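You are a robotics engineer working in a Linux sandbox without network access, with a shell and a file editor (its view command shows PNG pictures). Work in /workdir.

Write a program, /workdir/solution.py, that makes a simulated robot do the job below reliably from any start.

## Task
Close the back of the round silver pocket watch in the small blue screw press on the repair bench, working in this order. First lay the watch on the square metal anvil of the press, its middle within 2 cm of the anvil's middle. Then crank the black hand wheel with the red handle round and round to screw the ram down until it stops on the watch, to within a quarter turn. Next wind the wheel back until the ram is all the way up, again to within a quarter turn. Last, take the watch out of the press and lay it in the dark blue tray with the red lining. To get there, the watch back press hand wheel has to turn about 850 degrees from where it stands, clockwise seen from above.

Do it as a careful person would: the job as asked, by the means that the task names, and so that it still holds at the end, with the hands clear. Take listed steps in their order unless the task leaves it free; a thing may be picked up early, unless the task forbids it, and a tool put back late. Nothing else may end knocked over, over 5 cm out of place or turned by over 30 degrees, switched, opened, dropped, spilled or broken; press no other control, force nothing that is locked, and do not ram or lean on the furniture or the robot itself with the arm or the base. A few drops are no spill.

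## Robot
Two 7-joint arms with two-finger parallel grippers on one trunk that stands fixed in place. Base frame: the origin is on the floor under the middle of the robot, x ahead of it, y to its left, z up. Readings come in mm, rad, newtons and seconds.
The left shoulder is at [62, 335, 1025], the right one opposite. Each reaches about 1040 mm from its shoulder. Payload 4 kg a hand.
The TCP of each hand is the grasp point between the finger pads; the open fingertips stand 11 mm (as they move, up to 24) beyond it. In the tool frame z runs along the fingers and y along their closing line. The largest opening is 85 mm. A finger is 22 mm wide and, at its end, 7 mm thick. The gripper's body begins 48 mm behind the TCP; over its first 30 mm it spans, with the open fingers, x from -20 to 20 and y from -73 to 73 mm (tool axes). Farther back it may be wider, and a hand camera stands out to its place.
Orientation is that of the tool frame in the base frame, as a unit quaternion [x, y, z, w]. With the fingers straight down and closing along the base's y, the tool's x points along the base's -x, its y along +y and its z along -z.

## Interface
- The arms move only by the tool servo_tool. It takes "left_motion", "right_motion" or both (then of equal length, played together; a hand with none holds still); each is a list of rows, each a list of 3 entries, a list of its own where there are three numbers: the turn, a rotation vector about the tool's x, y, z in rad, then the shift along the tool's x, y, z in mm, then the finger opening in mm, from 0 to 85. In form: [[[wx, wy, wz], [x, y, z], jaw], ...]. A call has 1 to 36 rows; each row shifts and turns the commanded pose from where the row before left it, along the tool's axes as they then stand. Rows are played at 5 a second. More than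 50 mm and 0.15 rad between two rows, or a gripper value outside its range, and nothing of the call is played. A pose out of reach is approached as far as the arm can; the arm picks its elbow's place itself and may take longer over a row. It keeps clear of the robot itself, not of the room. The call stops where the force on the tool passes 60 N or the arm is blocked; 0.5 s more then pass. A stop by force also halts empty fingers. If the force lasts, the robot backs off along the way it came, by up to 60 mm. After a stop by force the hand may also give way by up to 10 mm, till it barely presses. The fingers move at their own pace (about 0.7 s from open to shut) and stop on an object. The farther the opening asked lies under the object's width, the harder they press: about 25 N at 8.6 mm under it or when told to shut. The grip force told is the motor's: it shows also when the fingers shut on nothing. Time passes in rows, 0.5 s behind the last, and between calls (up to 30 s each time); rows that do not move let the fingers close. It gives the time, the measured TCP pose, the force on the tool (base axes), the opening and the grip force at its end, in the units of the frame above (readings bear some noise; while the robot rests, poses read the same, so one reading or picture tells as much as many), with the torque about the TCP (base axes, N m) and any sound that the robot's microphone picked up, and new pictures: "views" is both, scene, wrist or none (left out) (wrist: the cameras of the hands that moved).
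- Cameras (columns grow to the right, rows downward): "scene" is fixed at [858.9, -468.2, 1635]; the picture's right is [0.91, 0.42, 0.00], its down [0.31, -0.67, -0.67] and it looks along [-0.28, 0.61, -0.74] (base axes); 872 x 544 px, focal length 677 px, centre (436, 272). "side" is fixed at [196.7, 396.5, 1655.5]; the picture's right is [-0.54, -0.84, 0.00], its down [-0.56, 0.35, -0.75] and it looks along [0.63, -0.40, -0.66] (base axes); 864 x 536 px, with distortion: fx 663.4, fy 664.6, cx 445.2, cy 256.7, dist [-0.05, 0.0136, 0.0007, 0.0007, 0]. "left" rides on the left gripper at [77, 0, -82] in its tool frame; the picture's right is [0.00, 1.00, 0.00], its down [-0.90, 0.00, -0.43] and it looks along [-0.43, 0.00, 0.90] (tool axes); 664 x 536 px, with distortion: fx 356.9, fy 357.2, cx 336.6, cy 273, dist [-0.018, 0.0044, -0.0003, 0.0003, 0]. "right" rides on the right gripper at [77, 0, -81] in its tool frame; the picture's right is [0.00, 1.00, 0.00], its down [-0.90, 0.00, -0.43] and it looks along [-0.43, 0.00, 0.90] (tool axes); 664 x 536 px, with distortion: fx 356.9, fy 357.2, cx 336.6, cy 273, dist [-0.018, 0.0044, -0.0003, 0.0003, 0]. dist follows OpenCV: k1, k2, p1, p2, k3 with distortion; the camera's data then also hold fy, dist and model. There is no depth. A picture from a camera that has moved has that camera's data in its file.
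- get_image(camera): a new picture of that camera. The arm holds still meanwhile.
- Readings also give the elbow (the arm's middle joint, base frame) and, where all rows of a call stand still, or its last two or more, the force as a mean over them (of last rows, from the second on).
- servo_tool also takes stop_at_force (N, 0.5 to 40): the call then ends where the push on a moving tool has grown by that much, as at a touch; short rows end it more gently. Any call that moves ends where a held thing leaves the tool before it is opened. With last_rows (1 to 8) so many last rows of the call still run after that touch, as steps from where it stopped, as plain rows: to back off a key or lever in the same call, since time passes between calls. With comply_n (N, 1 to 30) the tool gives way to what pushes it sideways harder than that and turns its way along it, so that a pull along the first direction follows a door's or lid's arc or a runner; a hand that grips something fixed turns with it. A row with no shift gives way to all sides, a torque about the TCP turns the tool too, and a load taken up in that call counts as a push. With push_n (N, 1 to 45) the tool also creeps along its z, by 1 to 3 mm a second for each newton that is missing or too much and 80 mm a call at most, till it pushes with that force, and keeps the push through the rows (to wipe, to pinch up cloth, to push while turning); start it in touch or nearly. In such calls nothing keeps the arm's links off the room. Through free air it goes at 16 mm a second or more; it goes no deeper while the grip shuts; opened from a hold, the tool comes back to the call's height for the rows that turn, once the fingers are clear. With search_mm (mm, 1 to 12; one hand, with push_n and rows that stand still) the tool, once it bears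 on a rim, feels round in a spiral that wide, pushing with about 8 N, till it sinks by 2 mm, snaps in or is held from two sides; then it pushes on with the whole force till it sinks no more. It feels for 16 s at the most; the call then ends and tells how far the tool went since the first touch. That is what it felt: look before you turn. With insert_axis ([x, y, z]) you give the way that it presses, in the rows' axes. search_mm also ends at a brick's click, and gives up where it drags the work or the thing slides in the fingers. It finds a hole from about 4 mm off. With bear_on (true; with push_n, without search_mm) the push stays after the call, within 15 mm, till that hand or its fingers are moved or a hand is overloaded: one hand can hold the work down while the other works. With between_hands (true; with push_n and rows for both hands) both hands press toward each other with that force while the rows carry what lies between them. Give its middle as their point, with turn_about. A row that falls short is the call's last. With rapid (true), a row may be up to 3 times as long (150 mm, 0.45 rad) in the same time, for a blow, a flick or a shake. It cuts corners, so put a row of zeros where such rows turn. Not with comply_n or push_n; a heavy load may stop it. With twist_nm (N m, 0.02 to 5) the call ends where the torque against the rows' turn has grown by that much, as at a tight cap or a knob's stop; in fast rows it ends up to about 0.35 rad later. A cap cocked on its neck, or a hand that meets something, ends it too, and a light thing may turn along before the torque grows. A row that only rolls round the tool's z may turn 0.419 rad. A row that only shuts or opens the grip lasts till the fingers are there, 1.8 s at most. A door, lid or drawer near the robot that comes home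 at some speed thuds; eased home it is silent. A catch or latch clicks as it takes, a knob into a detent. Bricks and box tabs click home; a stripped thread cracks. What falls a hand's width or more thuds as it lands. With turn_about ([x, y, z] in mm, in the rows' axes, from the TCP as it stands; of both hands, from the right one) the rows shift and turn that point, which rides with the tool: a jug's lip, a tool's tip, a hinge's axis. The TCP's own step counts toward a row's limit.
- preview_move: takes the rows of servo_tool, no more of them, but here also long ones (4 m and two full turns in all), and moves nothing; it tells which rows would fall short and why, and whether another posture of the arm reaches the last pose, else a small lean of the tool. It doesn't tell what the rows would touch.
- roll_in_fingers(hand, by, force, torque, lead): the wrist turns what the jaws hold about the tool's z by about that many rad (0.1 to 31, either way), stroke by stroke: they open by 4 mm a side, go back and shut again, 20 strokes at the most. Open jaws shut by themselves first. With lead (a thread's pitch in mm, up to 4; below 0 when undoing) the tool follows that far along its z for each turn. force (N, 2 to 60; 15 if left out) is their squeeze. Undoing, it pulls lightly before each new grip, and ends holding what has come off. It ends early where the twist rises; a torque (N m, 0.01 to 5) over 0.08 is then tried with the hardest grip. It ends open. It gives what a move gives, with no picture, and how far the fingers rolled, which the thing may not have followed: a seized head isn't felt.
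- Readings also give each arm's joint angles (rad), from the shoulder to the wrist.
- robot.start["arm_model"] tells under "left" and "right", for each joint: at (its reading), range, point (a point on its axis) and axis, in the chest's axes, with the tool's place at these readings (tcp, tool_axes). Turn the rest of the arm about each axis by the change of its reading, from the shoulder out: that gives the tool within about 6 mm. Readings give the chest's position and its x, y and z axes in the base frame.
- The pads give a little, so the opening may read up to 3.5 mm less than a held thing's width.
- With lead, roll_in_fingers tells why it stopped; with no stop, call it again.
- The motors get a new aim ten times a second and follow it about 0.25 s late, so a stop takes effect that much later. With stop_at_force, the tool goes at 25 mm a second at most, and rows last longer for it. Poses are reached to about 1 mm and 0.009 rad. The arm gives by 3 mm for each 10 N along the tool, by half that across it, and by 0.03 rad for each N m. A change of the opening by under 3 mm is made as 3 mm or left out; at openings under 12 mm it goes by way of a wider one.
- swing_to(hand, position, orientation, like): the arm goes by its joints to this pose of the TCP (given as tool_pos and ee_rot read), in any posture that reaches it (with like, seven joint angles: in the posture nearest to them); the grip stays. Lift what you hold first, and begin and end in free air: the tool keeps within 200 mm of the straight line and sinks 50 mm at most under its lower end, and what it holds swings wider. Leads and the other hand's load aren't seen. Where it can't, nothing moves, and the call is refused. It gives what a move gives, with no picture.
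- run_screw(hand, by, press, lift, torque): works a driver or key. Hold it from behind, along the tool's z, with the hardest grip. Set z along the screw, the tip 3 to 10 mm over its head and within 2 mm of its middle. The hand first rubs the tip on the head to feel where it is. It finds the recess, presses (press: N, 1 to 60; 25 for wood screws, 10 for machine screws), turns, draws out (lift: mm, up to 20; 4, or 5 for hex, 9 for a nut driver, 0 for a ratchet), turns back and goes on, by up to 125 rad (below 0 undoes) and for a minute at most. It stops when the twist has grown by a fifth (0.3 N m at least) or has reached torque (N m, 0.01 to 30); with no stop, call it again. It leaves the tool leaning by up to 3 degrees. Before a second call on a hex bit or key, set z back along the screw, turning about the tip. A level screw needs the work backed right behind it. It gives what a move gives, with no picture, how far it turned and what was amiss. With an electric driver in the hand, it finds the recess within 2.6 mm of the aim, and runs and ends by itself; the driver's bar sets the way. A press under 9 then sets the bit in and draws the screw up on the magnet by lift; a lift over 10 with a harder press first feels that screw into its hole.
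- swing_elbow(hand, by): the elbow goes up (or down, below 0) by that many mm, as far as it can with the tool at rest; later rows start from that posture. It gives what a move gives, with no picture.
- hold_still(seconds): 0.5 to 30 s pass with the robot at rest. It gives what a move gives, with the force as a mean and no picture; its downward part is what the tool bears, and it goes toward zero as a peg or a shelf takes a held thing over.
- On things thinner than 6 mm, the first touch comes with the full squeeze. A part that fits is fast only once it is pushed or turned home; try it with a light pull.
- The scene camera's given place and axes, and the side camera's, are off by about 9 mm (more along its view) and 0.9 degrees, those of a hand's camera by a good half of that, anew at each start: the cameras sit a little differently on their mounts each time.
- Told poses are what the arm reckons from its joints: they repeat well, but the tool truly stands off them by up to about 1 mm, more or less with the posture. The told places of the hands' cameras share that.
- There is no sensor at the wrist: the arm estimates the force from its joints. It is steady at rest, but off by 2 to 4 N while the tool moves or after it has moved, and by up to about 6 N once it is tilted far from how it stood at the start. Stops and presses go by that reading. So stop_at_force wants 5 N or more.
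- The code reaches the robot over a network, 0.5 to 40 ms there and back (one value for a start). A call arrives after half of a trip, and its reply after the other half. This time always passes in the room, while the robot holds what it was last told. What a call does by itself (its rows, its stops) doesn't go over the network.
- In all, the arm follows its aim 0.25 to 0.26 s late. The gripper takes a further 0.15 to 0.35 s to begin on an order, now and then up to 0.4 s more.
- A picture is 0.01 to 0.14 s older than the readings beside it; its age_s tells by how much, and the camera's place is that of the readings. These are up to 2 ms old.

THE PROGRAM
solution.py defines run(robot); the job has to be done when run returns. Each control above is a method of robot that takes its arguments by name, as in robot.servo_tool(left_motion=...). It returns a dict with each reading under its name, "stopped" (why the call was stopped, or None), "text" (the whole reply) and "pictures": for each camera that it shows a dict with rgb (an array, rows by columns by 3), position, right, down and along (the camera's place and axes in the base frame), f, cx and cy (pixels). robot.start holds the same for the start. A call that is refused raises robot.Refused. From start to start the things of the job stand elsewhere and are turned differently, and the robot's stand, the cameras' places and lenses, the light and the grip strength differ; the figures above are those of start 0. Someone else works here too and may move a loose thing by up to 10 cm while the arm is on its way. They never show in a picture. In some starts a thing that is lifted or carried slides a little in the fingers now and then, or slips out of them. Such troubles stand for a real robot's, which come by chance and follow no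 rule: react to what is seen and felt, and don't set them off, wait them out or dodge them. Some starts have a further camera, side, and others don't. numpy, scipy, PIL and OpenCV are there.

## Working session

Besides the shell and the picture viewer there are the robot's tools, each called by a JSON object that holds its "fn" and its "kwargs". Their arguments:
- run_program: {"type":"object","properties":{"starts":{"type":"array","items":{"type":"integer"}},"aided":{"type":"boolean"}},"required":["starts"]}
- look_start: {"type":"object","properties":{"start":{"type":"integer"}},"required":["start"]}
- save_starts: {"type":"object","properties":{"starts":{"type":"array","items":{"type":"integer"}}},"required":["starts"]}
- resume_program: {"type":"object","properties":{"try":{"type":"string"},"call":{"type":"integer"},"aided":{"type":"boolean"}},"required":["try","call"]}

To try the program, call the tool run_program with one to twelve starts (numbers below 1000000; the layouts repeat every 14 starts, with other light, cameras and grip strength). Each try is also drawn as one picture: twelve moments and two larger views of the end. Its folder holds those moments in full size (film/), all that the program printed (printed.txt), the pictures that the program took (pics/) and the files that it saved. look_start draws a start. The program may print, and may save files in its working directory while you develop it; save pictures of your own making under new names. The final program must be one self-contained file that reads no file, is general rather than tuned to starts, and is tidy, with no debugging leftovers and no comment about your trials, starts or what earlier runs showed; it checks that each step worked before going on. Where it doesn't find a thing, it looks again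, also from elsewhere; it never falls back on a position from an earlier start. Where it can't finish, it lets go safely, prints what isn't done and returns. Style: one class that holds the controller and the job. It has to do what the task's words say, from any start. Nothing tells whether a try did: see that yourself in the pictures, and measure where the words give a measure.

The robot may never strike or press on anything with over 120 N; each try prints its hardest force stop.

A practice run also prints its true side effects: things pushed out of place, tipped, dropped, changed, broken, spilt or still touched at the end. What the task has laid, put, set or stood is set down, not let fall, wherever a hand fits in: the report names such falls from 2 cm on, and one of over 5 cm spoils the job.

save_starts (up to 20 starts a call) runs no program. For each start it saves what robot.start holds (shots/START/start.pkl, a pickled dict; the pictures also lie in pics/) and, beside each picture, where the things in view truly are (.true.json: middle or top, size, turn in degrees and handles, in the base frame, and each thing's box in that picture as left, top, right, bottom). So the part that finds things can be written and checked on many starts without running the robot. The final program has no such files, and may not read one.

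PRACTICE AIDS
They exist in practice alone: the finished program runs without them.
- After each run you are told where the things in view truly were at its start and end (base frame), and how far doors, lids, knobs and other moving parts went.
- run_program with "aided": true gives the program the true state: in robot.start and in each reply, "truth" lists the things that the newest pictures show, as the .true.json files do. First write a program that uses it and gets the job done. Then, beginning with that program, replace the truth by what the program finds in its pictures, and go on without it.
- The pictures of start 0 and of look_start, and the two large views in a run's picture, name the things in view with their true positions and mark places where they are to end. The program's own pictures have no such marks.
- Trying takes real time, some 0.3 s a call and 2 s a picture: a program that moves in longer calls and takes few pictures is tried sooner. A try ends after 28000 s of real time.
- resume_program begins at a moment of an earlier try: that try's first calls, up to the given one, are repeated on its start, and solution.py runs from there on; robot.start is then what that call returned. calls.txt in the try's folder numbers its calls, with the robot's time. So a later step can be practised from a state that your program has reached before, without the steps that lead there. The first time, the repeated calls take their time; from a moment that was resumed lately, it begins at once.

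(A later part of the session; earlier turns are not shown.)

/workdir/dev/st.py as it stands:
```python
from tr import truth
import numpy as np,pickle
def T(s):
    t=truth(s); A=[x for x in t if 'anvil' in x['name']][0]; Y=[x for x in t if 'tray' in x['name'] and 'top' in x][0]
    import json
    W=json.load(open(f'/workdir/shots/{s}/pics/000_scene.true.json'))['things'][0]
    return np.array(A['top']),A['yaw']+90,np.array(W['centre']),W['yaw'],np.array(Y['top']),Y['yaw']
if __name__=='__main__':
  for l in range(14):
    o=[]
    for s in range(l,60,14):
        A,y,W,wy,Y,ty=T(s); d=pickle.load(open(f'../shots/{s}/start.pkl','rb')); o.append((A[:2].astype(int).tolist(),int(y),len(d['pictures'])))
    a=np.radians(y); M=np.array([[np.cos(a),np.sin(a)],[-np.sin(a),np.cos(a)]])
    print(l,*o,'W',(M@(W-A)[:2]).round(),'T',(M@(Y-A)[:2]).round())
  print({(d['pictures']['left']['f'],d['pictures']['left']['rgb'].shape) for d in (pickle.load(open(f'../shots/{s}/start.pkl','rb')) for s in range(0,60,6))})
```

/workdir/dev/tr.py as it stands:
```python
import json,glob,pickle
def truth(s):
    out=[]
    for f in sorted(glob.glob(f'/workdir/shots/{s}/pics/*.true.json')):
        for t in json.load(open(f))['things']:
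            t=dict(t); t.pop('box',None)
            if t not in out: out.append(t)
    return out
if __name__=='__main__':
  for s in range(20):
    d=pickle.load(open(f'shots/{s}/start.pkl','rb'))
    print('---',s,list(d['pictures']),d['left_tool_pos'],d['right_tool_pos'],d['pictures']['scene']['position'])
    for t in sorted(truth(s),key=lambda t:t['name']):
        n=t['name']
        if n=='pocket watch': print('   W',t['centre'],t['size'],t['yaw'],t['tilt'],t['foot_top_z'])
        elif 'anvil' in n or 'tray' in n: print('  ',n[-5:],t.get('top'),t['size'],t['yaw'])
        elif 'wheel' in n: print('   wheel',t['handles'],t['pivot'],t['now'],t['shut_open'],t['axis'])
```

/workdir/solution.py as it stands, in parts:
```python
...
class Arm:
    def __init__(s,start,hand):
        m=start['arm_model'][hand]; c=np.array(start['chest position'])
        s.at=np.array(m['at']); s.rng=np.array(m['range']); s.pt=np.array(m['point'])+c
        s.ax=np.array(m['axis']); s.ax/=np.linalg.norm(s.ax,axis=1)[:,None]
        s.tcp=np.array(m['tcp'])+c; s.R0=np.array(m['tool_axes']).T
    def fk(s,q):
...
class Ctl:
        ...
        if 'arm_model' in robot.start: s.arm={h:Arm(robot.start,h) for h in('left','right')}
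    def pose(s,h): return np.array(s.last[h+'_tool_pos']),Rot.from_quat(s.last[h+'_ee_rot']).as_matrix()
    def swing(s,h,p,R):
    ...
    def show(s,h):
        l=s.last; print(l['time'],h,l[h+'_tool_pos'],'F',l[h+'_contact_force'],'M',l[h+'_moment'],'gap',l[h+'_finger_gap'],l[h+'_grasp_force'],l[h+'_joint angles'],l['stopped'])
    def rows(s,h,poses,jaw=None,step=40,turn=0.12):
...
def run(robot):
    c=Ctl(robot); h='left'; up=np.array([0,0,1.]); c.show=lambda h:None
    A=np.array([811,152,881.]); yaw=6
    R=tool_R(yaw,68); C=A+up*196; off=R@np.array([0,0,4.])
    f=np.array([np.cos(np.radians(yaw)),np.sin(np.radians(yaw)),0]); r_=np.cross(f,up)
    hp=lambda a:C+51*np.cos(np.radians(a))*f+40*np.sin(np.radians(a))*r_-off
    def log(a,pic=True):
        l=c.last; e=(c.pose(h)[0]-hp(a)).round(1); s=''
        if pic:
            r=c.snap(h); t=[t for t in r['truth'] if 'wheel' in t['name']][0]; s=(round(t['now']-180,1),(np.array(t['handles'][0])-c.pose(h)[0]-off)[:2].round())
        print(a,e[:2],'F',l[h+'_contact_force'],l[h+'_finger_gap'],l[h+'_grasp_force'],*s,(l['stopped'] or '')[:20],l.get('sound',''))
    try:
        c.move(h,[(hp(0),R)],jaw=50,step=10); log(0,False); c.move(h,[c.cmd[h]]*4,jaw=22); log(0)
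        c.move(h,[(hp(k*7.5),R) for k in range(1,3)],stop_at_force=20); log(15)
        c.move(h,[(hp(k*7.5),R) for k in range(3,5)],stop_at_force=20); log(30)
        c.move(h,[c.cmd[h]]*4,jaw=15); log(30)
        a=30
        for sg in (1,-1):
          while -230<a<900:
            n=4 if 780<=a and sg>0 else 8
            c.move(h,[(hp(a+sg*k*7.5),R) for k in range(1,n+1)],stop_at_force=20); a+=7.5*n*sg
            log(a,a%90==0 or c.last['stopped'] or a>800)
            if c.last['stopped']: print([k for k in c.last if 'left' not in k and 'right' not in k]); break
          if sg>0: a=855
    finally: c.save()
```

View /workdir/dev/a.png

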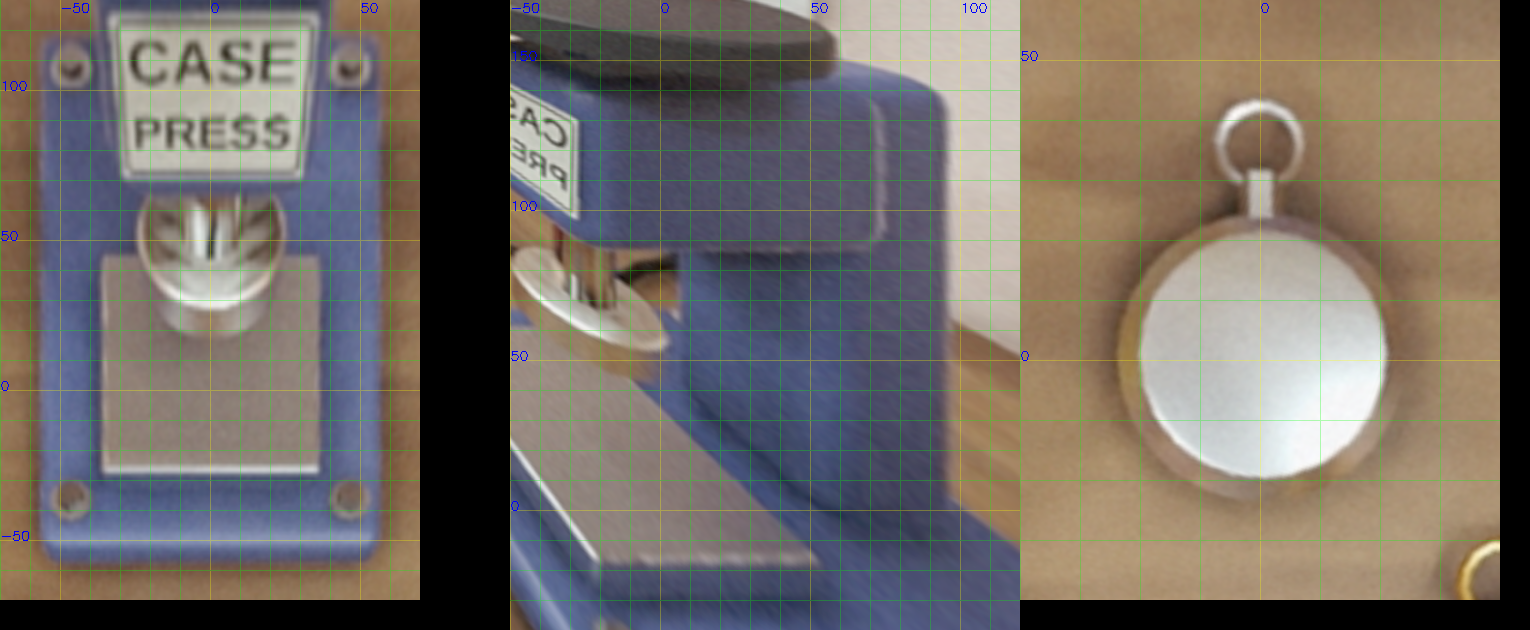

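```bash
cd /workdir/dev; cat > p1.py <<'E'
"""Close the back of the silver pocket watch in the screw press, then lay it in the tray.

Lengths are in mm and angles in rad. A pose is a pair (position, axes). A heading is a level
direction; a tilt is how far the fingers lean toward it from straight down, hand camera on top.
"""
from itertools import product
from types import SimpleNamespace

import cv2
import numpy as np
from scipy.optimize import least_squares
from scipy.spatial.transform import Rotation

DEG = np.pi / 180
UP = np.array([0.0, 0.0, 1.0])
HANDS = ("left", "right")

# The press, from the middle of the anvil's top: x toward the column, z up.
ANVIL_HALF, ANVIL_HEIGHT = 35.0, 28.0
BASE = ((-57.0, -56.0, -28.0), (115.0, 56.0, -12.0))
COLUMN = ((50.0, -23.0, -12.0), (96.0, 23.0, 145.0))
HEAD = ((-25.0, -23.0, 85.0), (60.0, 23.0, 140.0))
RAM_RADIUS, RAM_LOW = 20.0, 37.0
WHEEL_RADIUS, WHEEL_LOW, WHEEL_HIGH = 50.0, 154.0, 164.0
CRANK_RADIUS, HANDLE_RADIUS, HANDLE_TOP = 40.0, 9.0, 219.0


def wrap(angle):
    return (angle + np.pi) % (2 * np.pi) - np.pi


def unit(vector):
    return vector / np.linalg.norm(vector, axis=-1, keepdims=True)


def ramp(value, zero, one):
    return np.clip((value - zero) / (one - zero), 0, 1)


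def level(heading):
    """Level unit vectors for one heading or an array of them."""
    return np.stack([np.cos(heading), np.sin(heading), np.zeros_like(heading)], -1)


def bearing(vector):
    return np.arctan2(vector[..., 1], vector[..., 0])


def turn(rotation_vector):
    return cv2.Rodrigues(np.asarray(rotation_vector, float))[0]


def turn_of(matrix):
    return Rotation.from_matrix(matrix).as_rotvec()


def ring(radius, height, count):
    return radius * level(np.arange(count) * 2 * np.pi / count) + height * UP


def lattice(xs, ys, zs):
    return np.stack(np.meshgrid(xs, ys, zs, indexing="ij"), -1).reshape(-1, 3).astype(float)


def make_view(picture, mount):
    """A picture's camera data and colour maps. `mount` corrects the camera's told place."""
    rgb = cv2.GaussianBlur(np.asarray(picture["rgb"], np.float32), (0, 0), 0.8)
    log = np.log(rgb + 8)
    r, g, b = np.moveaxis(log, 2, 0)
    return SimpleNamespace(
        rgb=rgb, log=log, mount=mount,
        eye=np.array(picture["position"], float),
        axes=np.column_stack([picture["right"], picture["down"], picture["along"]]),
        focal=np.array([picture["f"], picture.get("fy", picture["f"])]),
        centre=np.array([picture["cx"], picture["cy"]]) - 0.5,
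        dist=picture.get("dist", np.zeros(5)),
        blue=ramp(b - r, 0.0, 0.25) * ramp(b - g, 0.0, 0.2),
        red=ramp(r - g, 0.6, 0.9) * ramp(g - b, 0.45, 0.25),
        black=ramp(rgb.max(2), 125, 95) * ramp(np.abs(r - b), 0.5, 0.3))


def project(view, points):
    """Pixel coordinates of base-frame points; far outside for points the camera can't see."""
    local = ((points - view.eye) @ view.axes - view.mount[:3]) @ turn(view.mount[3:])
    x, y = np.moveaxis(np.clip(local[..., :2] / np.maximum(local[..., 2:], 1e-3), -2, 2), -1, 0)
    k1, k2, p1, p2, k3 = view.dist
    r2 = x * x + y * y
    gain = 1 + r2 * (k1 + r2 * (k2 + r2 * k3))
    bent = [x * gain + 2 * p1 * x * y + p2 * (r2 + 2 * x * x),
            y * gain + 2 * p2 * x * y + p1 * (r2 + 2 * y * y)]
    return np.stack(bent, -1) * view.focal + view.centre


def sample(image, pixels):
    """Interpolated image values at an array of pixel coordinates; zero outside the image."""
    count = pixels.size // 2
    sheet = np.resize(pixels.astype(np.float32), (count // 512 + 1, 512, 2))
    values = cv2.remap(image, sheet, None, cv2.INTER_LINEAR).reshape(-1, *image.shape[2:])
    return values[:count].reshape(pixels.shape[:-1] + image.shape[2:])


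def press_likeness(view, middles, yaw):
    """How well (up to 1) the colours of a view fit a press at each of some anvil middles."""
    def share(image, points):
        return sample(image, project(view, middles[:, None] + points @ turn(yaw * UP).T))
    frame = np.vstack([lattice([-48, -15, 15, 50, 85], [-47, 47], [-14]),
                       lattice([-48], [-25, 0, 25], [-14]), lattice([106], [-25, 25], [-14]),
                       lattice([73], [-12, 12], [15, 60, 105]), lattice([5, 35], [-15, 15], [105])])
    other = np.vstack([lattice([-22, 0], [-22, 22], [0]), lattice([-40, 20, 80], [-75, 75], [-24]),
                       lattice([-75], [-40, 0, 40], [-28])])
    handle = share(view.red, ring(CRANK_RADIUS, 180, 18)) + share(view.red, ring(CRANK_RADIUS, 208, 18))
    wheel = share(view.black, ring(0.84 * WHEEL_RADIUS, WHEEL_HIGH - 4, 12)).mean(1)
    body = share(view.blue, frame).mean(1) - share(view.blue, other).mean(1)
    return 0.55 * body + 0.3 * wheel + 0.075 * handle.max(1)


def search_press(views):
    """The rough anvil middle and yaw that fit the views best, and the best single likeness."""
    middles = lattice(np.arange(0, 1200, 12), np.arange(-1100, 1100, 12), np.arange(820, 941, 20))
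    hint = np.zeros(len(middles))
    for view in views:
        blue, black, red = (sample(cv2.GaussianBlur(image, (0, 0), blur), project(view, middles + z * UP))
                            for image, blur, z in ((view.blue, 20, 10), (view.black, 7, 160),
                                                   (view.red, 20, 195)))
        hint += np.minimum(blue, 0.35) * black * np.minimum(red, 0.03)
    middles = middles[np.argsort(-hint)[:1500]]
    yaws = np.arange(-120, 121, 15) * DEG
    for step in (6, 3, 1.5):
        scores = np.array([[press_likeness(view, middles, yaw) for view in views] for yaw in yaws])
        total = (np.maximum(scores, 0) ** 2).sum(1)
        i, j = np.unravel_index(total.argmax(), total.shape)
        best = middles[j], yaws[i], scores[i, :, j].max()
        span = np.arange(-3, 4) * step
        middles, yaws = middles[j] + lattice(span, span, span), yaws[i] + span * DEG
    return best
E
cat > t1.py <<'E'
from p1 import *
from st import T
import pickle,time
for s in range(0,60):
    d=pickle.load(open(f'../shots/{s}/start.pkl','rb')); A,y,*_=T(s); t=time.time()
    V={k:make_view(p,np.zeros(6)) for k,p in d['pictures'].items()}
    m,yaw,sc=search_press([V[k] for k in V if k!='side'])
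    print(s,(m-A).round().astype(int),round(yaw/DEG-y),round(sc,2),end=' | ' if s%3<2 else '\n')
print(time.time()-t)
E
python3 t1.py
```

```text
0 [-13  47 -76] 6 0.9 | 1 [ 0 -4 -5] -1 0.88 | 2 [ 25  -2 -10] -7 0.82
3 [-7 10 -7] 4 0.88 | 4 [ -6 -15 -11] -3 0.9 | 5 [ -2  64 -89] 7 0.79
6 [ 4  3 -2] 1 0.85 | 7 [ -9  86 -71] -4 0.86 | 8 [ 27 -43 -30] -8 0.87
9 [ 35  18 -71] 2 0.94 | 10 [ 7 -2  0] 1 0.84 | 11 [  5 -15 -31] 2 0.87
12 [-8  4 -7] 0 0.82 | 13 [ 24  -1 -18] -1 0.7 | 14 [-12   6   8] 0 0.85
15 [ 10  78 -57] 2 0.89 | 16 [ 16 -38 -83] 32 0.81 | 17 [ 11  13 -26] 4 0.78
18 [ 18  81 -63] -3 0.89 | 19 [-11  58 -87] -2 0.85 | 20 [-23  63 -82] -5 0.88
21 [ 24   2 -21] 5 0.86 | 22 [ 9  2 -1] -2 0.81 | 23 [-10  -3   7] -1 0.86
24 [ -5  97 -55] 1 0.9 | 25 [ 28  95 -94] 8 0.95 | 26 [ 79  49 -78] 9 0.9
27 [ 21  43 -49] -1 0.94 | 28 [ -2  71 -84] 6 0.79 | 29 [ 10   6 -18] 5 0.89
30 [ 67  34 -46] 2 0.87 | 31 [  5 -29 -72] 7 0.85 | 32 [ 27 105 -63] 9 0.86
33 [16  1 -9] 1 0.83 | 34 [ 22  42 -34] -5 0.89 | 35 [ 66  89 -49] -10 0.89
36 [ 18 -57 -52] -8 0.86 | 37 [ 11 -27 -16] 2 0.85 | 38 [ -8  46 -84] 1 0.85
39 [ 13  56 -68] -1 0.91 | 40 [  1 -29  -5] 3 0.85 | 41 [ 48  85 -39] -4 0.86
42 [  5 103 -94] 6 0.94 | 43 [ 27  32 -34] -1 0.92 | 44 [ 85  49 -66] -4 0.94
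45 [-4  4 -1] 1 0.77 | 46 [ 45  93 -73] -6 0.87 | 47 [ 19   4 -17] 1 0.83
48 [ 43  99 -65] 7 0.91 | 49 [-3 11 -1] 2 0.72 | 50 [  6 -22 -27] -2 0.84
51 [ 17   0 -14] -4 0.86 | 52 [ 25   7 -11] 1 0.89 | 53 [ 23  -3 -12] 2 0.77
54 [ 37 -14 -17] -6 0.84 | 55 [15 40 14] -1 0.93 | 56 [ 12   3 -16] 3 0.88
57 [ 22  18 -39] -1 0.87 | 58 [ 54  23 -42] 2 0.79 | 59 [ 18 -32   7] 1 0.8
0.8825418949127197
```

```bash
cd /workdir/dev; python3 - <<'E'
s=open('p1.py').read()
a=s.index("    frame = np.vstack(["); b=s.index("def search_press")
s=s[:a]+'''    frame = np.vstack([lattice([-49, -15, 15, 50, 85], [-49, 49], [-18]),
                       lattice([-50, 108], [-25, 0, 25], [-18]), lattice([-14, 30], [-17, 17], [98]),
                       lattice([88], [-16, 16], [15, 70, 130])])
    other = np.vstack([lattice([-26, 10], [-27, 27], [0]), lattice([-40, 20, 80], [-66, 66], [-20]),
                       lattice([-67, 126], [-45, 45], [-20]), lattice([108], [0], [70, 130])])
    handle = share(view.red, ring(CRANK_RADIUS, 176, 18)) + share(view.red, ring(CRANK_RADIUS, 216, 18))
    wheel = (share(view.black, ring(WHEEL_RADIUS - 6, WHEEL_HIGH - 5, 12))
             - 0.6 * share(view.black, ring(WHEEL_RADIUS + 10, WHEEL_HIGH - 5, 12))).mean(1)
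    body = share(view.blue, frame).mean(1) - 0.7 * share(view.blue, other).mean(1)
    return 0.55 * body + 0.3 * wheel + 0.075 * handle.max(1)


'''+s[b:]
open('p1.py','w').write(s)
E
cat > t1.py <<'E'
from p1 import *
from st import T
import pickle,time
E=[]
for s in range(0,60):
    d=pickle.load(open(f'../shots/{s}/start.pkl','rb')); A,y,*_=T(s); t=time.time()
    V={k:make_view(p,np.zeros(6)) for k,p in d['pictures'].items()}
    for ex in('side',''):
        m,yaw,sc=search_press([V[k] for k in V if k!=ex]); E.append([*(m-A),yaw/DEG-y,sc])
        if np.linalg.norm(m-A)>45 or abs(yaw/DEG-y)>10 or sc<.55: print(s,ex,(m-A).round().astype(int),round(yaw/DEG-y),round(sc,2))
E=np.array(E); print(E[::2].mean(0).round(1),E[::2].std(0).round(2),E[1::2].std(0).round(2))
E
python3 t1.py
```

```text
2  [19  4  8] -13 0.75
3 side [ 59  43 -70] 1 0.82
3  [ 89  49 -91] 1 0.8
7  [ 39  35 -44] 2 0.77
20 side [-26  21 -38] 1 0.79
36 side [  9 -36 -32] -2 0.8
39 side [ 13  29 -48] -4 0.79
46 side [ 39  81 -61] -6 0.71
46  [ 18  54 -41] -6 0.69
48 side [ 31  45 -19] -2 0.78
48  [ 34  42 -19] 1 0.77
55 side [24 46  3] -7 0.76
57  [ 19  78 -60] 2 0.74
58 side [ 45  20 -29] 2 0.7
[  9.5   4.3 -11.   -0.2   0.8] [14.86 19.88 19.36  2.71  0.04] [15.83 18.25 19.12  3.17  0.03]
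```

```bash
cd /workdir/dev; python3 - <<'E'
s=open('p1.py').read()
s=s.replace('''

def wrap(angle)''','''
TURN_DOWN = 850 * DEG

WATCH_WIDTH, WATCH_HEIGHT, FACE_RADIUS, FACE_HEIGHT = 47.5, 13.0, 20.5, 12.0
BOW_REACH, BOW_RADIUS, BOW_HEIGHT = 36.0, 6.7, 6.5
LINING_HALF, LINING_HEIGHT, RIM_WIDTH, RIM_HEIGHT = np.array([74.0, 54.0]), 4.0, 6.0, 20.0

UPPER_ARM, FOREARM, WRIST_TO_TCP = 421.0, 314.0, 310.0
# On the bench the hand's underside must clear low things; in the press its camera must clear the wheel.
BENCH_TILT, PRESS_TILT, CRANK_TILT = 55 * DEG, 63 * DEG, 68 * DEG
JAW_WIDE, JAW_AROUND_WATCH, JAW_ON_WATCH, JAW_AROUND_HANDLE, JAW_ON_HANDLE = 85, 62, 32, 42, 15
CARRY_HEIGHT, HOVER, STAND_OFF = ANVIL_HEIGHT + 11, 110.0, 115.0


def wrap(angle)''',1)
open('p1.py','w').write(s)
E
cat > p2.py <<'E'


def tool_axes(heading, tilt):
    z = level(heading) * np.sin(tilt) - UP * np.cos(tilt)
    x = level(heading) * np.cos(tilt) + UP * np.sin(tilt)
    return np.column_stack([x, np.cross(z, x), z])


def shifted(pose, back=0.0, up=0.0):
    """The pose drawn back against its heading and raised."""
    return pose[0] - back * level(bearing(pose[1][:, 2])) + up * UP, pose[1]


def watch_pose(foot, heading, tilt):
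    """The pose whose lower fingertip corners pinch a watch that rests on the point `foot`."""
    axes = tool_axes(heading, tilt)
    return foot + 4 * level(heading) + 2 * UP - axes @ [-11, 0, 21], axes


def looking_pose(target, heading, tilt, distance):
    axes = tool_axes(heading, tilt)
    return target - axes @ (np.array([77, 0, -82]) + distance * np.array([-0.43, 0, 0.9])), axes


def subdivide(poses, step, step_turn):
    """The straight path through some poses, in steps of limited length."""
    path = [poses[0]]
    for (p0, axes0), (p1, axes1) in zip(poses, poses[1:]):
        swing = turn_of(axes0.T @ axes1)
        count = int(max(np.linalg.norm(p1 - p0) / step, np.linalg.norm(swing) / step_turn)) + 1
        path += [(p0 + (p1 - p0) * t, axes0 @ turn(swing * t)) for t in np.arange(1, count + 1) / count]
    return path


def finger_points(jaw):
    """Points on the +y finger and its links, in the tool frame."""
    tip, y = np.interp(jaw, [16, 48, 66, 85], [24, 21, 17, 11]), jaw / 2
    return np.vstack([lattice([-11, 11], [y, y + 7], [tip]),
                      lattice([-11, 11], [y, y + 13], [tip - 10, tip - 22, tip - 34]),
                      lattice([-19, 19], [y, y + 27], [tip - 46]),
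                      lattice([-19, 19], [15, 40, 56 + 0.2 * jaw], [-55, -70, -88])])


def hand_points(jaw):
    """Points on the whole hand with its camera and wrist, in the tool frame."""
    fingers = finger_points(jaw)
    boxes = [lattice([-55], [-18, 0, 18], [-84, -102, -120]), lattice([85], [-16, 16], [-84]),
             lattice([60, 95], [-16, 0, 16], [-104]), lattice([45, 78], [-50, 0, 50], [-142])]
    barrel = [ring(38 if z > -170 else 48, z, 8) for z in range(-105, -360, -40)]
    return np.vstack([fingers, fingers * [1, -1, 1], *boxes, *barrel])


def press_distance(points):
    """Signed distance from points in the press frame to the press, without its handle."""
    anvil = ((-ANVIL_HALF, -ANVIL_HALF, -ANVIL_HEIGHT), (ANVIL_HALF, ANVIL_HALF, 0))
    gaps = [np.maximum(low - points, points - high) for low, high in (BASE, COLUMN, HEAD, anvil)]
    out, z = np.hypot(points[..., 0], points[..., 1]), points[..., 2]
    for radius, low, high in ((WHEEL_RADIUS, WHEEL_LOW, WHEEL_HIGH), (RAM_RADIUS, RAM_LOW, WHEEL_LOW)):
        gaps.append(np.stack([out - radius, np.maximum(low - z, z - high)], -1))
    return np.min([np.linalg.norm(np.maximum(gap, 0), axis=-1) + np.minimum(gap.max(-1), 0)
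                   for gap in gaps], axis=0)


def make_arm(start, hand):
    model, chest = start["arm_model"][hand], np.array(start["chest position"])
    return SimpleNamespace(
        at=np.array(model["at"]), limits=np.array(model["range"]), axes=unit(np.array(model["axis"])),
        points=model["point"] + chest, shoulder=model["point"][1] + chest,
        tcp=model["tcp"] + chest, tool=np.transpose(model["tool_axes"]))


def forward(arm, joints):
    """The tool's pose, and a point on each joint's axis with its direction."""
    rotation, shift, points, axes = np.eye(3), np.zeros(3), [], []
    for point, axis, angle in zip(arm.points, arm.axes, joints - arm.at):
        points.append(rotation @ point + shift)
        axes.append(rotation @ axis)
        rotation = rotation @ turn(axis * angle)
        shift = points[-1] - rotation @ point
    return rotation @ arm.tcp + shift, rotation @ arm.tool, np.array(points), np.array(axes)


def postures(arm, pose):
    """Joint angles that reach a pose: elbow up at several leans, with either wrist flip."""
    reach = pose[0] - WRIST_TO_TCP * pose[1][:, 2] - arm.shoulder
    length, line = np.linalg.norm(reach), unit(reach)
    lift = np.arccos((UPPER_ARM ** 2 + length ** 2 - FOREARM ** 2) / (2 * UPPER_ARM * length))
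    side = -np.sign(arm.axes[0, 2])
    for lean in side * np.array([0, -0.4, 0.4, -0.8]):
        hinge = turn(line * lean) @ unit(np.cross(UP, line))
        upper = turn(-hinge * lift) @ line
        frames = [np.column_stack([np.cross(hinge, link), hinge, link])
                  for link in (upper, unit(reach - UPPER_ARM * upper))]
        triples = [Rotation.from_matrix(matrix).as_euler("ZYZ")
                   for matrix in (frames[0], frames[1].T @ pose[1] @ turn(np.pi * UP))]
        shoulders, wrists = ([angles, wrap(angles * [1, -1, 1] + [np.pi, 0, np.pi])] for angles in triples)
        shoulder = min(shoulders, key=lambda angles: abs(angles[2]))
        bend = np.arccos(frames[0][:, 2] @ frames[1][:, 2])
        for wrist in wrists:
            yield np.r_[shoulder, bend, wrist] * [-side, 1, side, 1, side, 1, side]


def leeway(arm, joints, poses):
    """The least room (rad) left to the joints when the arm servos through poses; below 0 it can't."""
    least = np.inf
    for position, axes in subdivide([forward(arm, joints)[:2], *poses], 15, 0.06):
        for _ in range(2):
            tcp, tool, points, hinges = forward(arm, joints)
            miss = np.r_[(position - tcp) / 300, turn_of(axes @ tool.T)]
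            jacobian = np.vstack([np.cross(hinges, tcp - points).T / 300, hinges.T])
            joints = joints + jacobian.T @ np.linalg.solve(jacobian @ jacobian.T + 1e-4 * np.eye(6), miss)
        room = np.minimum(joints - arm.limits[:, 0], arm.limits[:, 1] - joints).min() - 0.1
        elbow_up = (points[3, 2] - min(points[1, 2], points[5, 2]) - 20) / 150
        least = min(least, room, elbow_up, 2 - 100 * np.linalg.norm(miss))
        if least < -0.5:
            break
    return least
E
cat > p4.py <<'E'


class WatchPressJob:
    """Controller and job. A step that can't be done raises RuntimeError."""

    def __init__(self, robot):
        self.robot = robot
        self.state = robot.start
        self.arms = {hand: make_arm(robot.start, hand) for hand in HANDS}
        self.mounts = {hand: np.zeros(6) for hand in HANDS}
        self.wood = {}
        self.hand = self.aim = None
        self.jaw = JAW_WIDE
        self.anvil = self.yaw = self.tray = None
        self.views, self.discs = [], []
        self.relief = None
        self.press_heading = None

    # ---- The job ----

    def run(self):
        steps = [("lay the watch on the anvil", self.load_press),
                 ("screw the ram down onto the watch", self.screw_down),
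                 ("wind the ram all the way up", self.wind_up),
                 ("lay the watch in the tray", self.unload_press)]
        try:
            self.find_press()
            while steps:
                steps[0][1]()
                print("Done:", steps.pop(0)[0])
        except (RuntimeError, self.robot.Refused) as problem:
            print(f"Stopped: {problem}. Not done:", "; ".join(name for name, _ in steps))
        try:
            self.stand_clear()
        except (RuntimeError, self.robot.Refused) as problem:
            print("The hand is not fully withdrawn:", problem)

    def load_press(self):
        watch = self.find_watch()
        for _ in range(8):
            self.carry(watch, self.anvil_options, self.put_on_anvil)
            watch = self.find_watch()
            if np.linalg.norm(watch.foot - self.anvil) < 13:
                return
        raise RuntimeError("the watch does not lie in the middle of the anvil")

    def screw_down(self):
        turned = self.crank(-1, TURN_DOWN - 90 * DEG, TURN_DOWN + 150 * DEG)
        print(f"The ram stopped after {turned / DEG:.0f} degrees clockwise.")

    def wind_up(self):
        turned = self.crank(1, TURN_DOWN, 2 * TURN_DOWN)
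        print(f"The ram reached its top after {turned / DEG:.0f} degrees back.")
        self.withdraw()

    def unload_press(self):
        self.tray = self.find_tray()
        self.travel(shifted(watch_pose(self.anvil, self.press_heading, PRESS_TILT), STAND_OFF, 10))
        watch = self.find_watch()
        for _ in range(8):
            self.carry(watch, self.tray_options, self.put_in_tray)
            watch = self.find_watch()
            self.tray = self.find_tray()
            if self.tray_distance(watch.foot) < 3 - WATCH_WIDTH / 2:
                return
        raise RuntimeError("the watch does not lie in the tray")

    def stand_clear(self):
        if self.hand:
            if self.holds(WATCH_WIDTH):
                self.set_down(self.bench)
            self.withdraw()
            self.move([self.ready_pose(self.hand)])

    # ---- Carrying the watch ----

    def carry(self, watch, goal_options, put):
        """One try at moving the watch. It ends with an empty hand, however far it got."""
        hand, grasp, goal = self.plan_carry(watch, goal_options)
        self.use_hand(hand)
        self.travel(self.entry(grasp), [grasp, self.carrying(grasp), self.carrying(goal), goal, self.entry(goal)])
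        if self.pick(watch, grasp):
            put(goal)
        if self.holds(WATCH_WIDTH):
            self.set_down(self.bench)
        self.withdraw()

    def pick(self, watch, grasp):
        """Close in on the watch, looking again on the way, and lift it. Tells whether it is held."""
        near = shifted(grasp, 60, 8) if self.in_press(grasp) else shifted(grasp, up=24)
        for pose in (self.entry(grasp), near):
            self.move([pose], JAW_AROUND_WATCH, step=20)
            seen = self.see_watch(self.look())
            if seen is None or np.linalg.norm(seen.foot - watch.foot) > 8:
                return False
        if self.bow_cost(seen, grasp) > self.bow_cost(watch, grasp) + 8:
            return False
        grasp = (grasp[0] + seen.foot - watch.foot, grasp[1])
        self.move([shifted(grasp, up=8 if self.in_press(grasp) else 18), grasp], step=4, force=9)
        if np.linalg.norm(self.pose()[0] - grasp[0]) > 4:
            return False
        self.set_jaw(JAW_ON_WATCH)
        if not self.holds(WATCH_WIDTH):
            self.set_jaw(min(JAW_WIDE, max(JAW_AROUND_WATCH, self.read("finger_gap") + 10)))
            return False
        out = self.carrying(grasp)
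        stopped = self.move([shifted(grasp, up=out[0][2] - grasp[0][2]), out], step=8, force=15)
        return not stopped and self.holds(WATCH_WIDTH)

    def put_on_anvil(self, goal):
        if self.move(self.route(self.carrying(goal)), step=20) or not self.holds(WATCH_WIDTH):
            return
        ahead, above = self.slide_in_fingers()
        goal = shifted(goal, back=np.clip(ahead, -2, 12))
        lift = self.aim[0][2] - goal[0][2] + np.clip(-above - 2, 0, 8)
        if self.move([shifted(goal, 70, lift), shifted(goal, 0, lift)], step=5, force=10):
            if self.holds(WATCH_WIDTH):
                self.move([shifted(goal, STAND_OFF, lift)], step=10)
        else:
            self.set_down(self.anvil[2])
        self.press_heading = bearing(goal[1][:, 2])

    def put_in_tray(self, goal):
        for _ in range(4):
            if self.move(self.route(self.carrying(goal)), step=20) or not self.holds(WATCH_WIDTH):
                return
            before, self.tray = self.tray, self.find_tray()
            if np.linalg.norm(self.tray.middle - before.middle) > 8:
                goal = self.rank(self.hand, self.tray_options())[0][1]
            elif np.linalg.norm((self.aim[0] - goal[0])[:2]) < 5:
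                self.set_down(self.bench + LINING_HEIGHT)
                return

    def set_down(self, height):
        """Lower the watch until it touches, at about the given height, and let go."""
        heading, tilt = bearing(self.aim[1][:, 2]), np.arccos(-self.aim[1][2, 2])
        drop = self.aim[0][2] - watch_pose(height * UP, heading, tilt)[0][2]
        self.move([shifted(self.aim, up=-drop - 2)], step=2, force=6)
        self.set_jaw(JAW_AROUND_WATCH)

    def withdraw(self):
        """Draw the open hand back from the press, or up from the bench."""
        if self.jaw < JAW_AROUND_HANDLE:
            self.set_jaw(JAW_AROUND_WATCH)
        if self.in_press(self.aim):
            ahead = (self.anvil - self.aim[0]) @ level(bearing(self.aim[1][:, 2]))
            self.move([shifted(self.aim, up=7), shifted(self.aim, STAND_OFF + 10 - ahead, 11)], step=12)
        elif self.aim[0][2] < self.bench + HOVER:
            self.move([shifted(self.aim, up=self.bench + HOVER + 25 - self.aim[0][2])], step=15)

    def in_press(self, pose):
        return np.linalg.norm((pose[0] - self.anvil)[:2]) < 72

    def entry(self, pose):
        """Where the empty hand waits before, and goes after, working at a pose."""
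        return shifted(pose, STAND_OFF, 10) if self.in_press(pose) else shifted(pose, up=HOVER)

    def carrying(self, pose):
        """Where the hand holds the watch, just higher than the anvil, before or after a pose."""
        height = self.bench + CARRY_HEIGHT + 22
        return shifted(pose, 90 * self.in_press(pose), height - pose[0][2])

    # ---- Cranking ----

    def crank(self, sense, least, most):
        """Turn the wheel (1: counterclockwise) to its stop, which must lie within the given turns."""
        if not self.holds(2 * HANDLE_RADIUS):
            self.face_wheel()
        angle, turned, stalls = self.handle_angle(), 0.0, 0
        fresh = True
        while turned < most:
            if fresh:
                self.grip_handle(angle)
            stroke = (40 if fresh else 120) * DEG
            arc = angle + sense * np.linspace(0, stroke, int(stroke / (7 * DEG)) + 1)[1:]
            stopped = self.move([self.crank_pose(a, self.aim[1]) for a in arc], force=17, loaded=True)
            gain = wrap(sense * (self.handle_angle() - angle))
            angle, turned = angle + sense * gain, turned + gain
            if fresh and gain < 12 * DEG:
                if turned > least and self.holds(2 * HANDLE_RADIUS):
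                    return turned
                stalls += 1
                if stalls > 3:
                    raise RuntimeError(f"the wheel sticks after {turned / DEG:.0f} degrees")
            fresh = bool(stopped) or gain < stroke - 25 * DEG or not self.holds(2 * HANDLE_RADIUS)
        raise RuntimeError(f"the wheel has met no stop in {turned / DEG:.0f} degrees")

    def crank_pose(self, angle, axes):
        """The hand's pose for a handle angle.

        The handle is fixed to the wheel, so it rolls along a pad while it is pulled or pushed.
        The hand's round is stretched along the fingers to keep up with that.
        """
        ahead, out = level(bearing(axes[:, 2])), level(angle)
        rolled = 1.2 * HANDLE_RADIUS * (out @ ahead) * ahead
        return self.anvil + (HANDLE_TOP - 23) * UP + CRANK_RADIUS * out + rolled - 4 * axes[:, 2], axes

    def face_wheel(self):
        far = self.rank(self.hand, [(0, self.crank_pose(heading, tool_axes(heading, CRANK_TILT)))
                                    for heading in self.headings()])[0][1]
        round_trip = [self.crank_pose(angle, far[1]) for angle in np.arange(9) * np.pi / 4]
        self.travel(shifted(far, 150), round_trip)

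    def grip_handle(self, angle):
        pose = self.crank_pose(angle, self.aim[1])
        self.set_jaw(JAW_AROUND_HANDLE)
        if abs((pose[0] - self.aim[0]) @ pose[1][:, 1]) > 11:
            ahead = (pose[0] - self.aim[0]) @ level(bearing(pose[1][:, 2]))
            self.move([shifted(self.aim, max(0, 55 - ahead)), shifted(pose, 55)], step=15)
        self.move([pose], step=10, force=15)
        self.set_jaw(JAW_ON_HANDLE)

    # ---- Planning ----

    def headings(self):
        return self.yaw + np.arange(-70, 71, 5) * DEG

    def grasp_options(self, watch):
        inside = self.in_press((watch.foot, None))
        options = []
        for heading in self.headings():
            pose = watch_pose(watch.foot, heading, PRESS_TILT if inside else BENCH_TILT)
            cost = self.bow_cost(watch, pose)
            if inside and self.press_heading is not None:
                cost += 15 * abs(wrap(heading - self.press_heading))
            options.append((cost, pose))
        return options

    def anvil_options(self):
        return [(0, shifted(watch_pose(self.anvil, heading, PRESS_TILT), 2)) for heading in self.headings()]

    def tray_options(self):
        options = []
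        for heading, short in product(self.headings(), (0, 20, 40)):
            foot = self.tray.middle - short * level(heading)
            if self.tray_distance(foot) < -32:
                options.append((0.15 * short, watch_pose(foot, heading, BENCH_TILT)))
        return options

    @staticmethod
    def bow_cost(watch, pose):
        """Grows as the watch's bow comes near the fingers' closing line."""
        if watch.bow is None:
            return 0.0
        apart = np.arccos(abs(level(watch.bow) @ pose[1][:, 1]))
        return 3 * ramp(apart, 60 * DEG, 40 * DEG) + 30 * ramp(apart, 42 * DEG, 15 * DEG)

    def rank(self, hand, options):
        """Options (cost, pose) in the order of their cost with reach and obstacles counted in."""
        shoulder, ranked = self.arms[hand].shoulder, []
        for cost, pose in options:
            heading = bearing(pose[1][:, 2])
            reach = np.linalg.norm(pose[0] - WRIST_TO_TCP * pose[1][:, 2] - shoulder)
            cost += 3 * ramp(reach, 660, 722) + 3 * ramp(reach, 340, 280) + 1000 * (not 275 < reach < 726)
            cost += wrap(heading - self.yaw) ** 2 + wrap(heading - bearing(pose[0] - shoulder)) ** 2
            if cost < 1000:
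                cost += self.crowding([self.entry(pose), pose], JAW_AROUND_WATCH)
            ranked.append((cost, pose))
        return sorted(ranked, key=lambda option: option[0])

    def plan_carry(self, watch, goal_options):
        """The hand, the pose to take the watch in and the pose to lay it down in."""
        self.map_bench(watch)
        plans = []
        for hand in HANDS:
            (take, grasp), (lay, goal) = (self.rank(hand, options)[0]
                                          for options in (self.grasp_options(watch), goal_options()))
            plans.append((take + lay + 6 * (hand != self.hand), hand, grasp, goal))
        cost, *plan = min(plans, key=lambda plan: plan[0])
        if cost >= 1000:
            raise RuntimeError("no hand reaches both the watch and its place")
        return plan

    def crowding(self, poses, jaw):
        """A cost for how far the hand would cut into the press or other things along a path."""
        shape = hand_points(jaw)
        points = np.array([p + shape @ axes.T for p, axes in subdivide(poses, 20, 0.1)])
        local = self.to_press(points)
        press = np.max(np.where(local[..., 2] > 20, 6, 1) - press_distance(local))
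        things = np.max(sample(self.relief, self.to_map(points)) + self.bench - points[..., 2])
        return 4 * np.clip(press, 0, 40) + 4 * np.sqrt(np.clip(things, 0, 60))

    def route(self, goal):
        """A way from the present pose to a goal: straight if that is free, else back or over."""
        rise_cost = 0.15 if self.holds(WATCH_WIDTH) else 0.005
        ways = []
        for back, rise in product((0, 60, 120), (0, 50, 120)):
            way = [shifted(self.aim, back, rise), shifted(goal, back, rise), goal] if back or rise else [goal]
            ways.append((self.crowding([self.aim, *way], self.jaw + 20) + 0.01 * back + rise_cost * rise, way))
        return min(ways, key=lambda way: way[0])[1]

    # ---- Moving ----

    def read(self, name):
        return self.state[f"{self.hand}_{name}"]

    def pose(self):
        return np.array(self.read("tool_pos")), Rotation.from_quat(self.read("ee_rot")).as_matrix()

    def holds(self, width):
        return self.jaw < width and -2.0 < self.read("finger_gap") - width < 3.0

    def move(self, poses, jaw=None, step=35, force=None, loaded=False):
        """Servo through poses and tell why the move stopped early, if it did.

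        A loaded hand is bent away from its aim, so its measured pose is not taken for the aim.
        """
        self.jaw = self.jaw if jaw is None else jaw
        position, axes = self.pose()
        off = np.linalg.norm(position - self.aim[0]) > 2 or np.linalg.norm(turn_of(axes.T @ self.aim[1])) > 0.015
        if off and not loaded:
            self.aim = position, axes
        path = subdivide([self.aim, *poses], step, 0.1)
        guard = {"stop_at_force": force} if force else {}
        for first in range(0, len(path) - 1, 36):
            part = path[first:first + 37]
            rows = [[turn_of(axes0.T @ axes1).tolist(), (axes0.T @ (p1 - p0)).tolist(), float(self.jaw)]
                    for (p0, axes0), (p1, axes1) in zip(part, part[1:])]
            self.state = self.robot.servo_tool(**{f"{self.hand}_motion": rows}, **guard)
            self.aim = self.pose() if self.state["stopped"] else part[-1]
            if self.state["stopped"]:
                break
        return self.state["stopped"]

    def set_jaw(self, jaw):
        self.move([self.aim] * 3, jaw, loaded=True)

    def swing(self, pose, like):
        self.state = self.robot.swing_to(
            hand=self.hand, position=pose[0].tolist(), like=[float(angle) for angle in like],
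            orientation=Rotation.from_matrix(pose[1]).as_quat().tolist())
        self.aim = self.pose()
        if self.state["stopped"]:
            raise RuntimeError("the arm was blocked in a swing")

    def ready_pose(self, hand):
        """High over the bench's edge, facing the press: room to change the arm's posture."""
        shoulder = self.arms[hand].shoulder
        heading = bearing(self.anvil - shoulder)
        return shoulder + 480 * level(heading) + 160 * UP, tool_axes(heading, 60 * DEG)

    def travel(self, goal, then=()):
        """Go to a pose in free air, in a posture that can go on through the poses `then`."""
        arm, ready = self.arms[self.hand], self.ready_pose(self.hand)
        way = self.route(goal)
        joints = np.array(self.read("joint angles"))
        room = leeway(arm, joints, [*way, *then])
        if room < 0.1 and not self.holds(WATCH_WIDTH):
            better, posture = self.best_posture([goal, *then])
            if better > room + 0.1:
                self.move([shifted(self.aim, 40, max(0, self.bench + 230 - self.aim[0][2]))])
                self.swing(ready, self.read("joint angles"))
                self.swing(ready, posture)
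                way = self.route(goal)
        self.move(way)

    def best_posture(self, poses):
        arm = self.arms[self.hand]
        scored = [(min(leeway(arm, joints, poses), 0.5), joints)
                  for joints in postures(arm, self.ready_pose(self.hand))]
        return max(scored, key=lambda option: option[0])

    def use_hand(self, hand):
        """Park the other hand in front of its shoulder, bring this one up and survey the press."""
        if hand == self.hand:
            return
        other = HANDS[hand == HANDS[0]]
        if self.hand:
            self.travel(self.ready_pose(other))
        self.hand = other
        self.swing((self.arms[other].shoulder + [310, 0, 200],
                    tool_axes(0.0, 15 * DEG) if other in self.wood else self.pose()[1]), self.read("joint angles"))
        self.hand = hand
        poses = self.survey_poses()
        work = watch_pose(self.anvil, bearing(poses[-1][1][:, 2]), PRESS_TILT)
        self.swing(self.ready_pose(hand), self.best_posture([*poses, shifted(work, STAND_OFF)])[1])
        self.set_jaw(JAW_WIDE)
        if hand not in self.wood:
            self.survey()

    # ---- Seeing ----

    @property
    def bench(self):
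        return self.anvil[2] - ANVIL_HEIGHT

    def to_press(self, points):
        return (points - self.anvil) @ turn(self.yaw * UP)

    def from_press(self, points):
        return self.anvil + points @ turn(self.yaw * UP).T

    def to_map(self, points):
        return (self.to_press(points)[..., 1::-1] - [MAP_Y[0], MAP_X[0]]) / MAP_CELL

    def tray_distance(self, points):
        """How far points lie outside the tray's lining; below 0 within it."""
        local = (points - self.tray.middle) @ turn(self.tray.yaw * UP)
        return (np.abs(local[..., :2]) - LINING_HALF).max(-1)

    def look(self):
        picture = self.robot.get_image(camera=self.hand)["pictures"][self.hand]
        view = make_view(picture, self.mounts[self.hand])
        view.hand, view.pose, view.gap = self.hand, self.pose(), self.read("finger_gap")
        return view

    def find_press(self):
        pictures = self.robot.start["pictures"].values()
        self.anvil, self.yaw, likeness = search_press([make_view(p, np.zeros(6)) for p in pictures])
        self.relief = np.zeros((len(MAP_X), len(MAP_Y)), np.float32)
        self.use_hand(min(HANDS, key=lambda hand: np.linalg.norm(self.anvil - self.arms[hand].shoulder)))

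    def survey_poses(self):
        direct = bearing(self.anvil - self.arms[self.hand].shoulder)
        middle = direct + np.clip(wrap(self.yaw - direct), -12 * DEG, 12 * DEG)
        return [looking_pose(self.anvil + height * UP, middle + aside * DEG, tilt * DEG, distance)
                for aside, tilt, distance, height in ((-22, 56, 390, 30), (22, 56, 390, 30), (0, 76, 290, 65))]
E
cat > p5.py <<'E'

    def survey(self):
        self.look()
        t=self.truth('anvil'); self.anvil=np.array(t['top']); self.yaw=(t['yaw']+90)*DEG
        for pose in self.survey_poses():
            self.travel(pose); self.look()
        self.wood[self.hand]=0
    def truth(self,name,again=True):
        T=self.robot.truth
        if name=='watch': L=[t for t in T[:1] if t['name']=='pocket watch']
        else: L=[t for t in T if name in t['name']]
        if not L and again: self.robot.get_image(camera='scene'); return self.truth(name,False)
        return L[0]
    def see_watch(self,view):
        t=self.truth('watch'); return SimpleNamespace(foot=np.array([*t['centre'][:2],t['foot_top_z'][0]]),bow=(t['yaw']+90)*DEG)
    def find_watch(self): return self.see_watch(self.look())
    def find_tray(self):
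        self.look(); t=self.truth('tray'); return SimpleNamespace(middle=np.array(t['top']),yaw=t['yaw']*DEG)
    def map_bench(self,watch): pass
    def slide_in_fingers(self): self.look(); return 0,0
    def handle_angle(self): self.look(); return bearing(np.array(self.truth('wheel')['handles'][0])-self.anvil)
E
cat > tail.py <<'E'


def run(robot):
    WatchPressJob(robot).run()
E
cat > harness.py <<'E'


import pickle, sys, time, traceback
class Spy:
    """development only: logs calls and keeps the pictures"""
    def __init__(s, robot):
        s.r=robot; s.start=robot.start; s.Refused=robot.Refused; s.shots=[]; s.last=robot.start; s.truth=robot.start.get('truth'); s.log=open('log.txt','w')
    def who(s): return '/'.join(f.name for f in traceback.extract_stack()[:-2] if f.name in vars(WatchPressJob) and f.name not in('run','move','look'))
    def note(s,kind,k,r):
        h=k.get('hand') or ('left' if 'left_motion' in k else 'right'); s.last=r
        extra=[l for l in r['text'].split('\n') if not l.startswith(('left_','right_','chest','time','stopped')) and 'joints allow' not in l]
        print(r['time'],s.w,kind,h[0],np.round(r[h+'_tool_pos']).astype(int).tolist(),'F',np.round(r[h+'_contact_force']).astype(int).tolist(),'g',r[h+'_finger_gap'],r[h+'_grasp_force'],'q',np.round(r[h+'_joint angles'],1).tolist(),'ez',int(r[h+'_elbow'][2]),('STOP '+r['stopped'][:110]) if r['stopped'] else '',*extra,file=s.log,flush=True); return r
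    def servo_tool(s,**k): s.w=s.who(); return s.note('',k,s.r.servo_tool(**k))
    def swing_to(s,**k): s.w=s.who(); return s.note('SWING',k,s.r.swing_to(**k))
    def get_image(s,camera):
        r=s.r.get_image(camera=camera); s.truth=r.get('truth'); j=s.job; p=dict(r['pictures'][camera]); w=s.who()
        p['png']=cv2.imencode('.png',p.pop('rgb'))[1]
        s.shots.append(dict(p,cam=camera,tag=w,truth=s.truth,state={k:v for k,v in s.last.items() if k not in('pictures','text')},anvil=j.anvil,yaw=j.yaw,mount=j.mounts.get(camera,np.zeros(6)).copy(),wood=dict(j.wood)))
        print('   pic',len(s.shots)-1,camera,w,[(t['centre'],t['yaw'],t['tilt']) for t in (s.truth or [])[:1] if t['name']=='pocket watch'] or '',file=s.log); return r
def run(robot):
    np.set_printoptions(precision=1,suppress=True,linewidth=200)
    spy=Spy(robot); job=spy.job=WatchPressJob(spy)
    def traced(name):
        f=getattr(job,name)
        def g(*a,**k):
            r=f(*a,**k); o=r
            if name=='plan_carry': o=(r[0],[round(float(wrap(bearing(p[1][:,2])-job.yaw)/DEG)) for p in r[1:]])
            if name=='survey': o=(job.anvil,round(job.yaw/DEG,1),job.mounts[job.hand]*[1,1,1,57.3,57.3,57.3])
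            if name=='handle_angle': o=round(r/DEG)
            print('   ->',name,o,file=spy.log); return r
        setattr(job,name,g)
    for n in('plan_carry','survey','see_watch','find_tray','slide_in_fingers','handle_angle'): traced(n)
    try: job.run()
    finally: pickle.dump(spy.shots,open('shots.pkl','wb')); print('cpu',round(time.process_time()))
E
sed -i 's/^CARRY_HEIGHT, HOVER.*/&\nMAP_CELL = 4.0\nMAP_X, MAP_Y = np.arange(-400, 200, MAP_CELL), np.arange(-700, 700, MAP_CELL)/' p1.py
cat p1.py p2.py p4.py p5.py harness.py > ../solution.py; cd ..; python3 -c "import solution"; python3 - <<'E'
import sys; sys.path.insert(0,'/workdir')
from solution import *
d=pickle.load(open('shots/0/start.pkl','rb'))
for h in HANDS:
    a=make_arm(d,h); P=(a.shoulder+[480,0,160],tool_axes(0.1,1.05))
    for q in postures(a,P): f=forward(a,q); print(q.round(2),(f[0]-P[0]).round(),turn_of(f[1].T@P[1]).round(2),f[2][3].round(),round(leeway(a,q,[P]),2))
E
```

```text
[ 0.13 -0.2   0.    2.09  0.75  0.29 -0.84] [-3. -6. -0.] [-0. -0.  0.] [ -23.  346. 1437.] 0.34
[ 0.13 -0.2   0.    2.09 -2.39 -0.29  2.3 ] [-2. -6.  0.] [-0. -0.  0.] [ -23.  346. 1437.] 0.34
[ 1.2  -0.32  0.76  2.09  1.28  0.62 -1.3 ] [  3. -12.   2.] [-0. -0.  0.] [  19.  453. 1425.] 0.33
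[ 1.2  -0.32  0.76  2.09 -1.86 -0.62  1.84] [  3. -12.   3.] [-0. -0.  0.] [  19.  453. 1425.] 0.32
[-0.94 -0.32 -0.76  2.09 -0.77  0.29  0.61] [ -9. -10.  -3.] [-0. -0. -0.] [ -27.  222. 1422.] 0.34
[-0.94 -0.32 -0.76  2.09  2.37 -0.29 -2.53] [-10. -10.  -3.] [-0. -0. -0.] [ -27.  222. 1422.] 0.34
[ 1.66 -0.54  0.9   2.09  1.47  1.   -1.41] [  0. -14.   5.] [-0. -0.  0.] [  86.  541. 1388.] 0.32
[ 1.66 -0.54  0.9   2.09 -1.67 -1.    1.74] [  1. -14.   5.] [-0. -0.  0.] [  86.  541. 1388.] 0.32
[-0.13 -0.2  -0.    2.09 -0.75  0.29  0.84] [-3.  5.  0.] [ 0. -0.  0.] [ -24. -325. 1437.] 0.34
[-0.13 -0.2  -0.    2.09  2.39 -0.29 -2.3 ] [-3.  5. -0.] [0. 0. 0.] [ -24. -325. 1437.] 0.34
[ 0.94 -0.32  0.76  2.09  0.77  0.29 -0.61] [ 4. 10.  3.] [ 0. -0.  0.] [ -10. -439. 1425.] 0.33
[ 0.94 -0.32  0.76  2.09 -2.37 -0.29  2.53] [4. 9. 3.] [ 0. -0. -0.] [ -10. -439. 1425.] 0.33
[-1.2  -0.32 -0.76  2.09 -1.28  0.62  1.3 ] [-8. 11. -2.] [ 0. -0.  0.] [   3. -204. 1422.] 0.34
[-1.2  -0.32 -0.76  2.09  1.86 -0.62 -1.84] [-9. 11. -3.] [0. 0. 0.] [   3. -204. 1422.] 0.34
[ 1.41 -0.54  0.9   2.09  1.29  0.63 -1.05] [ 2. 13.  5.] [ 0. -0. -0.] [  33. -541. 1388.] 0.33
[ 1.41 -0.54  0.9   2.09 -1.85 -0.63  2.09] [ 2. 12.  6.] [ 0. -0. -0.] [  33. -541. 1388.] 0.32
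```

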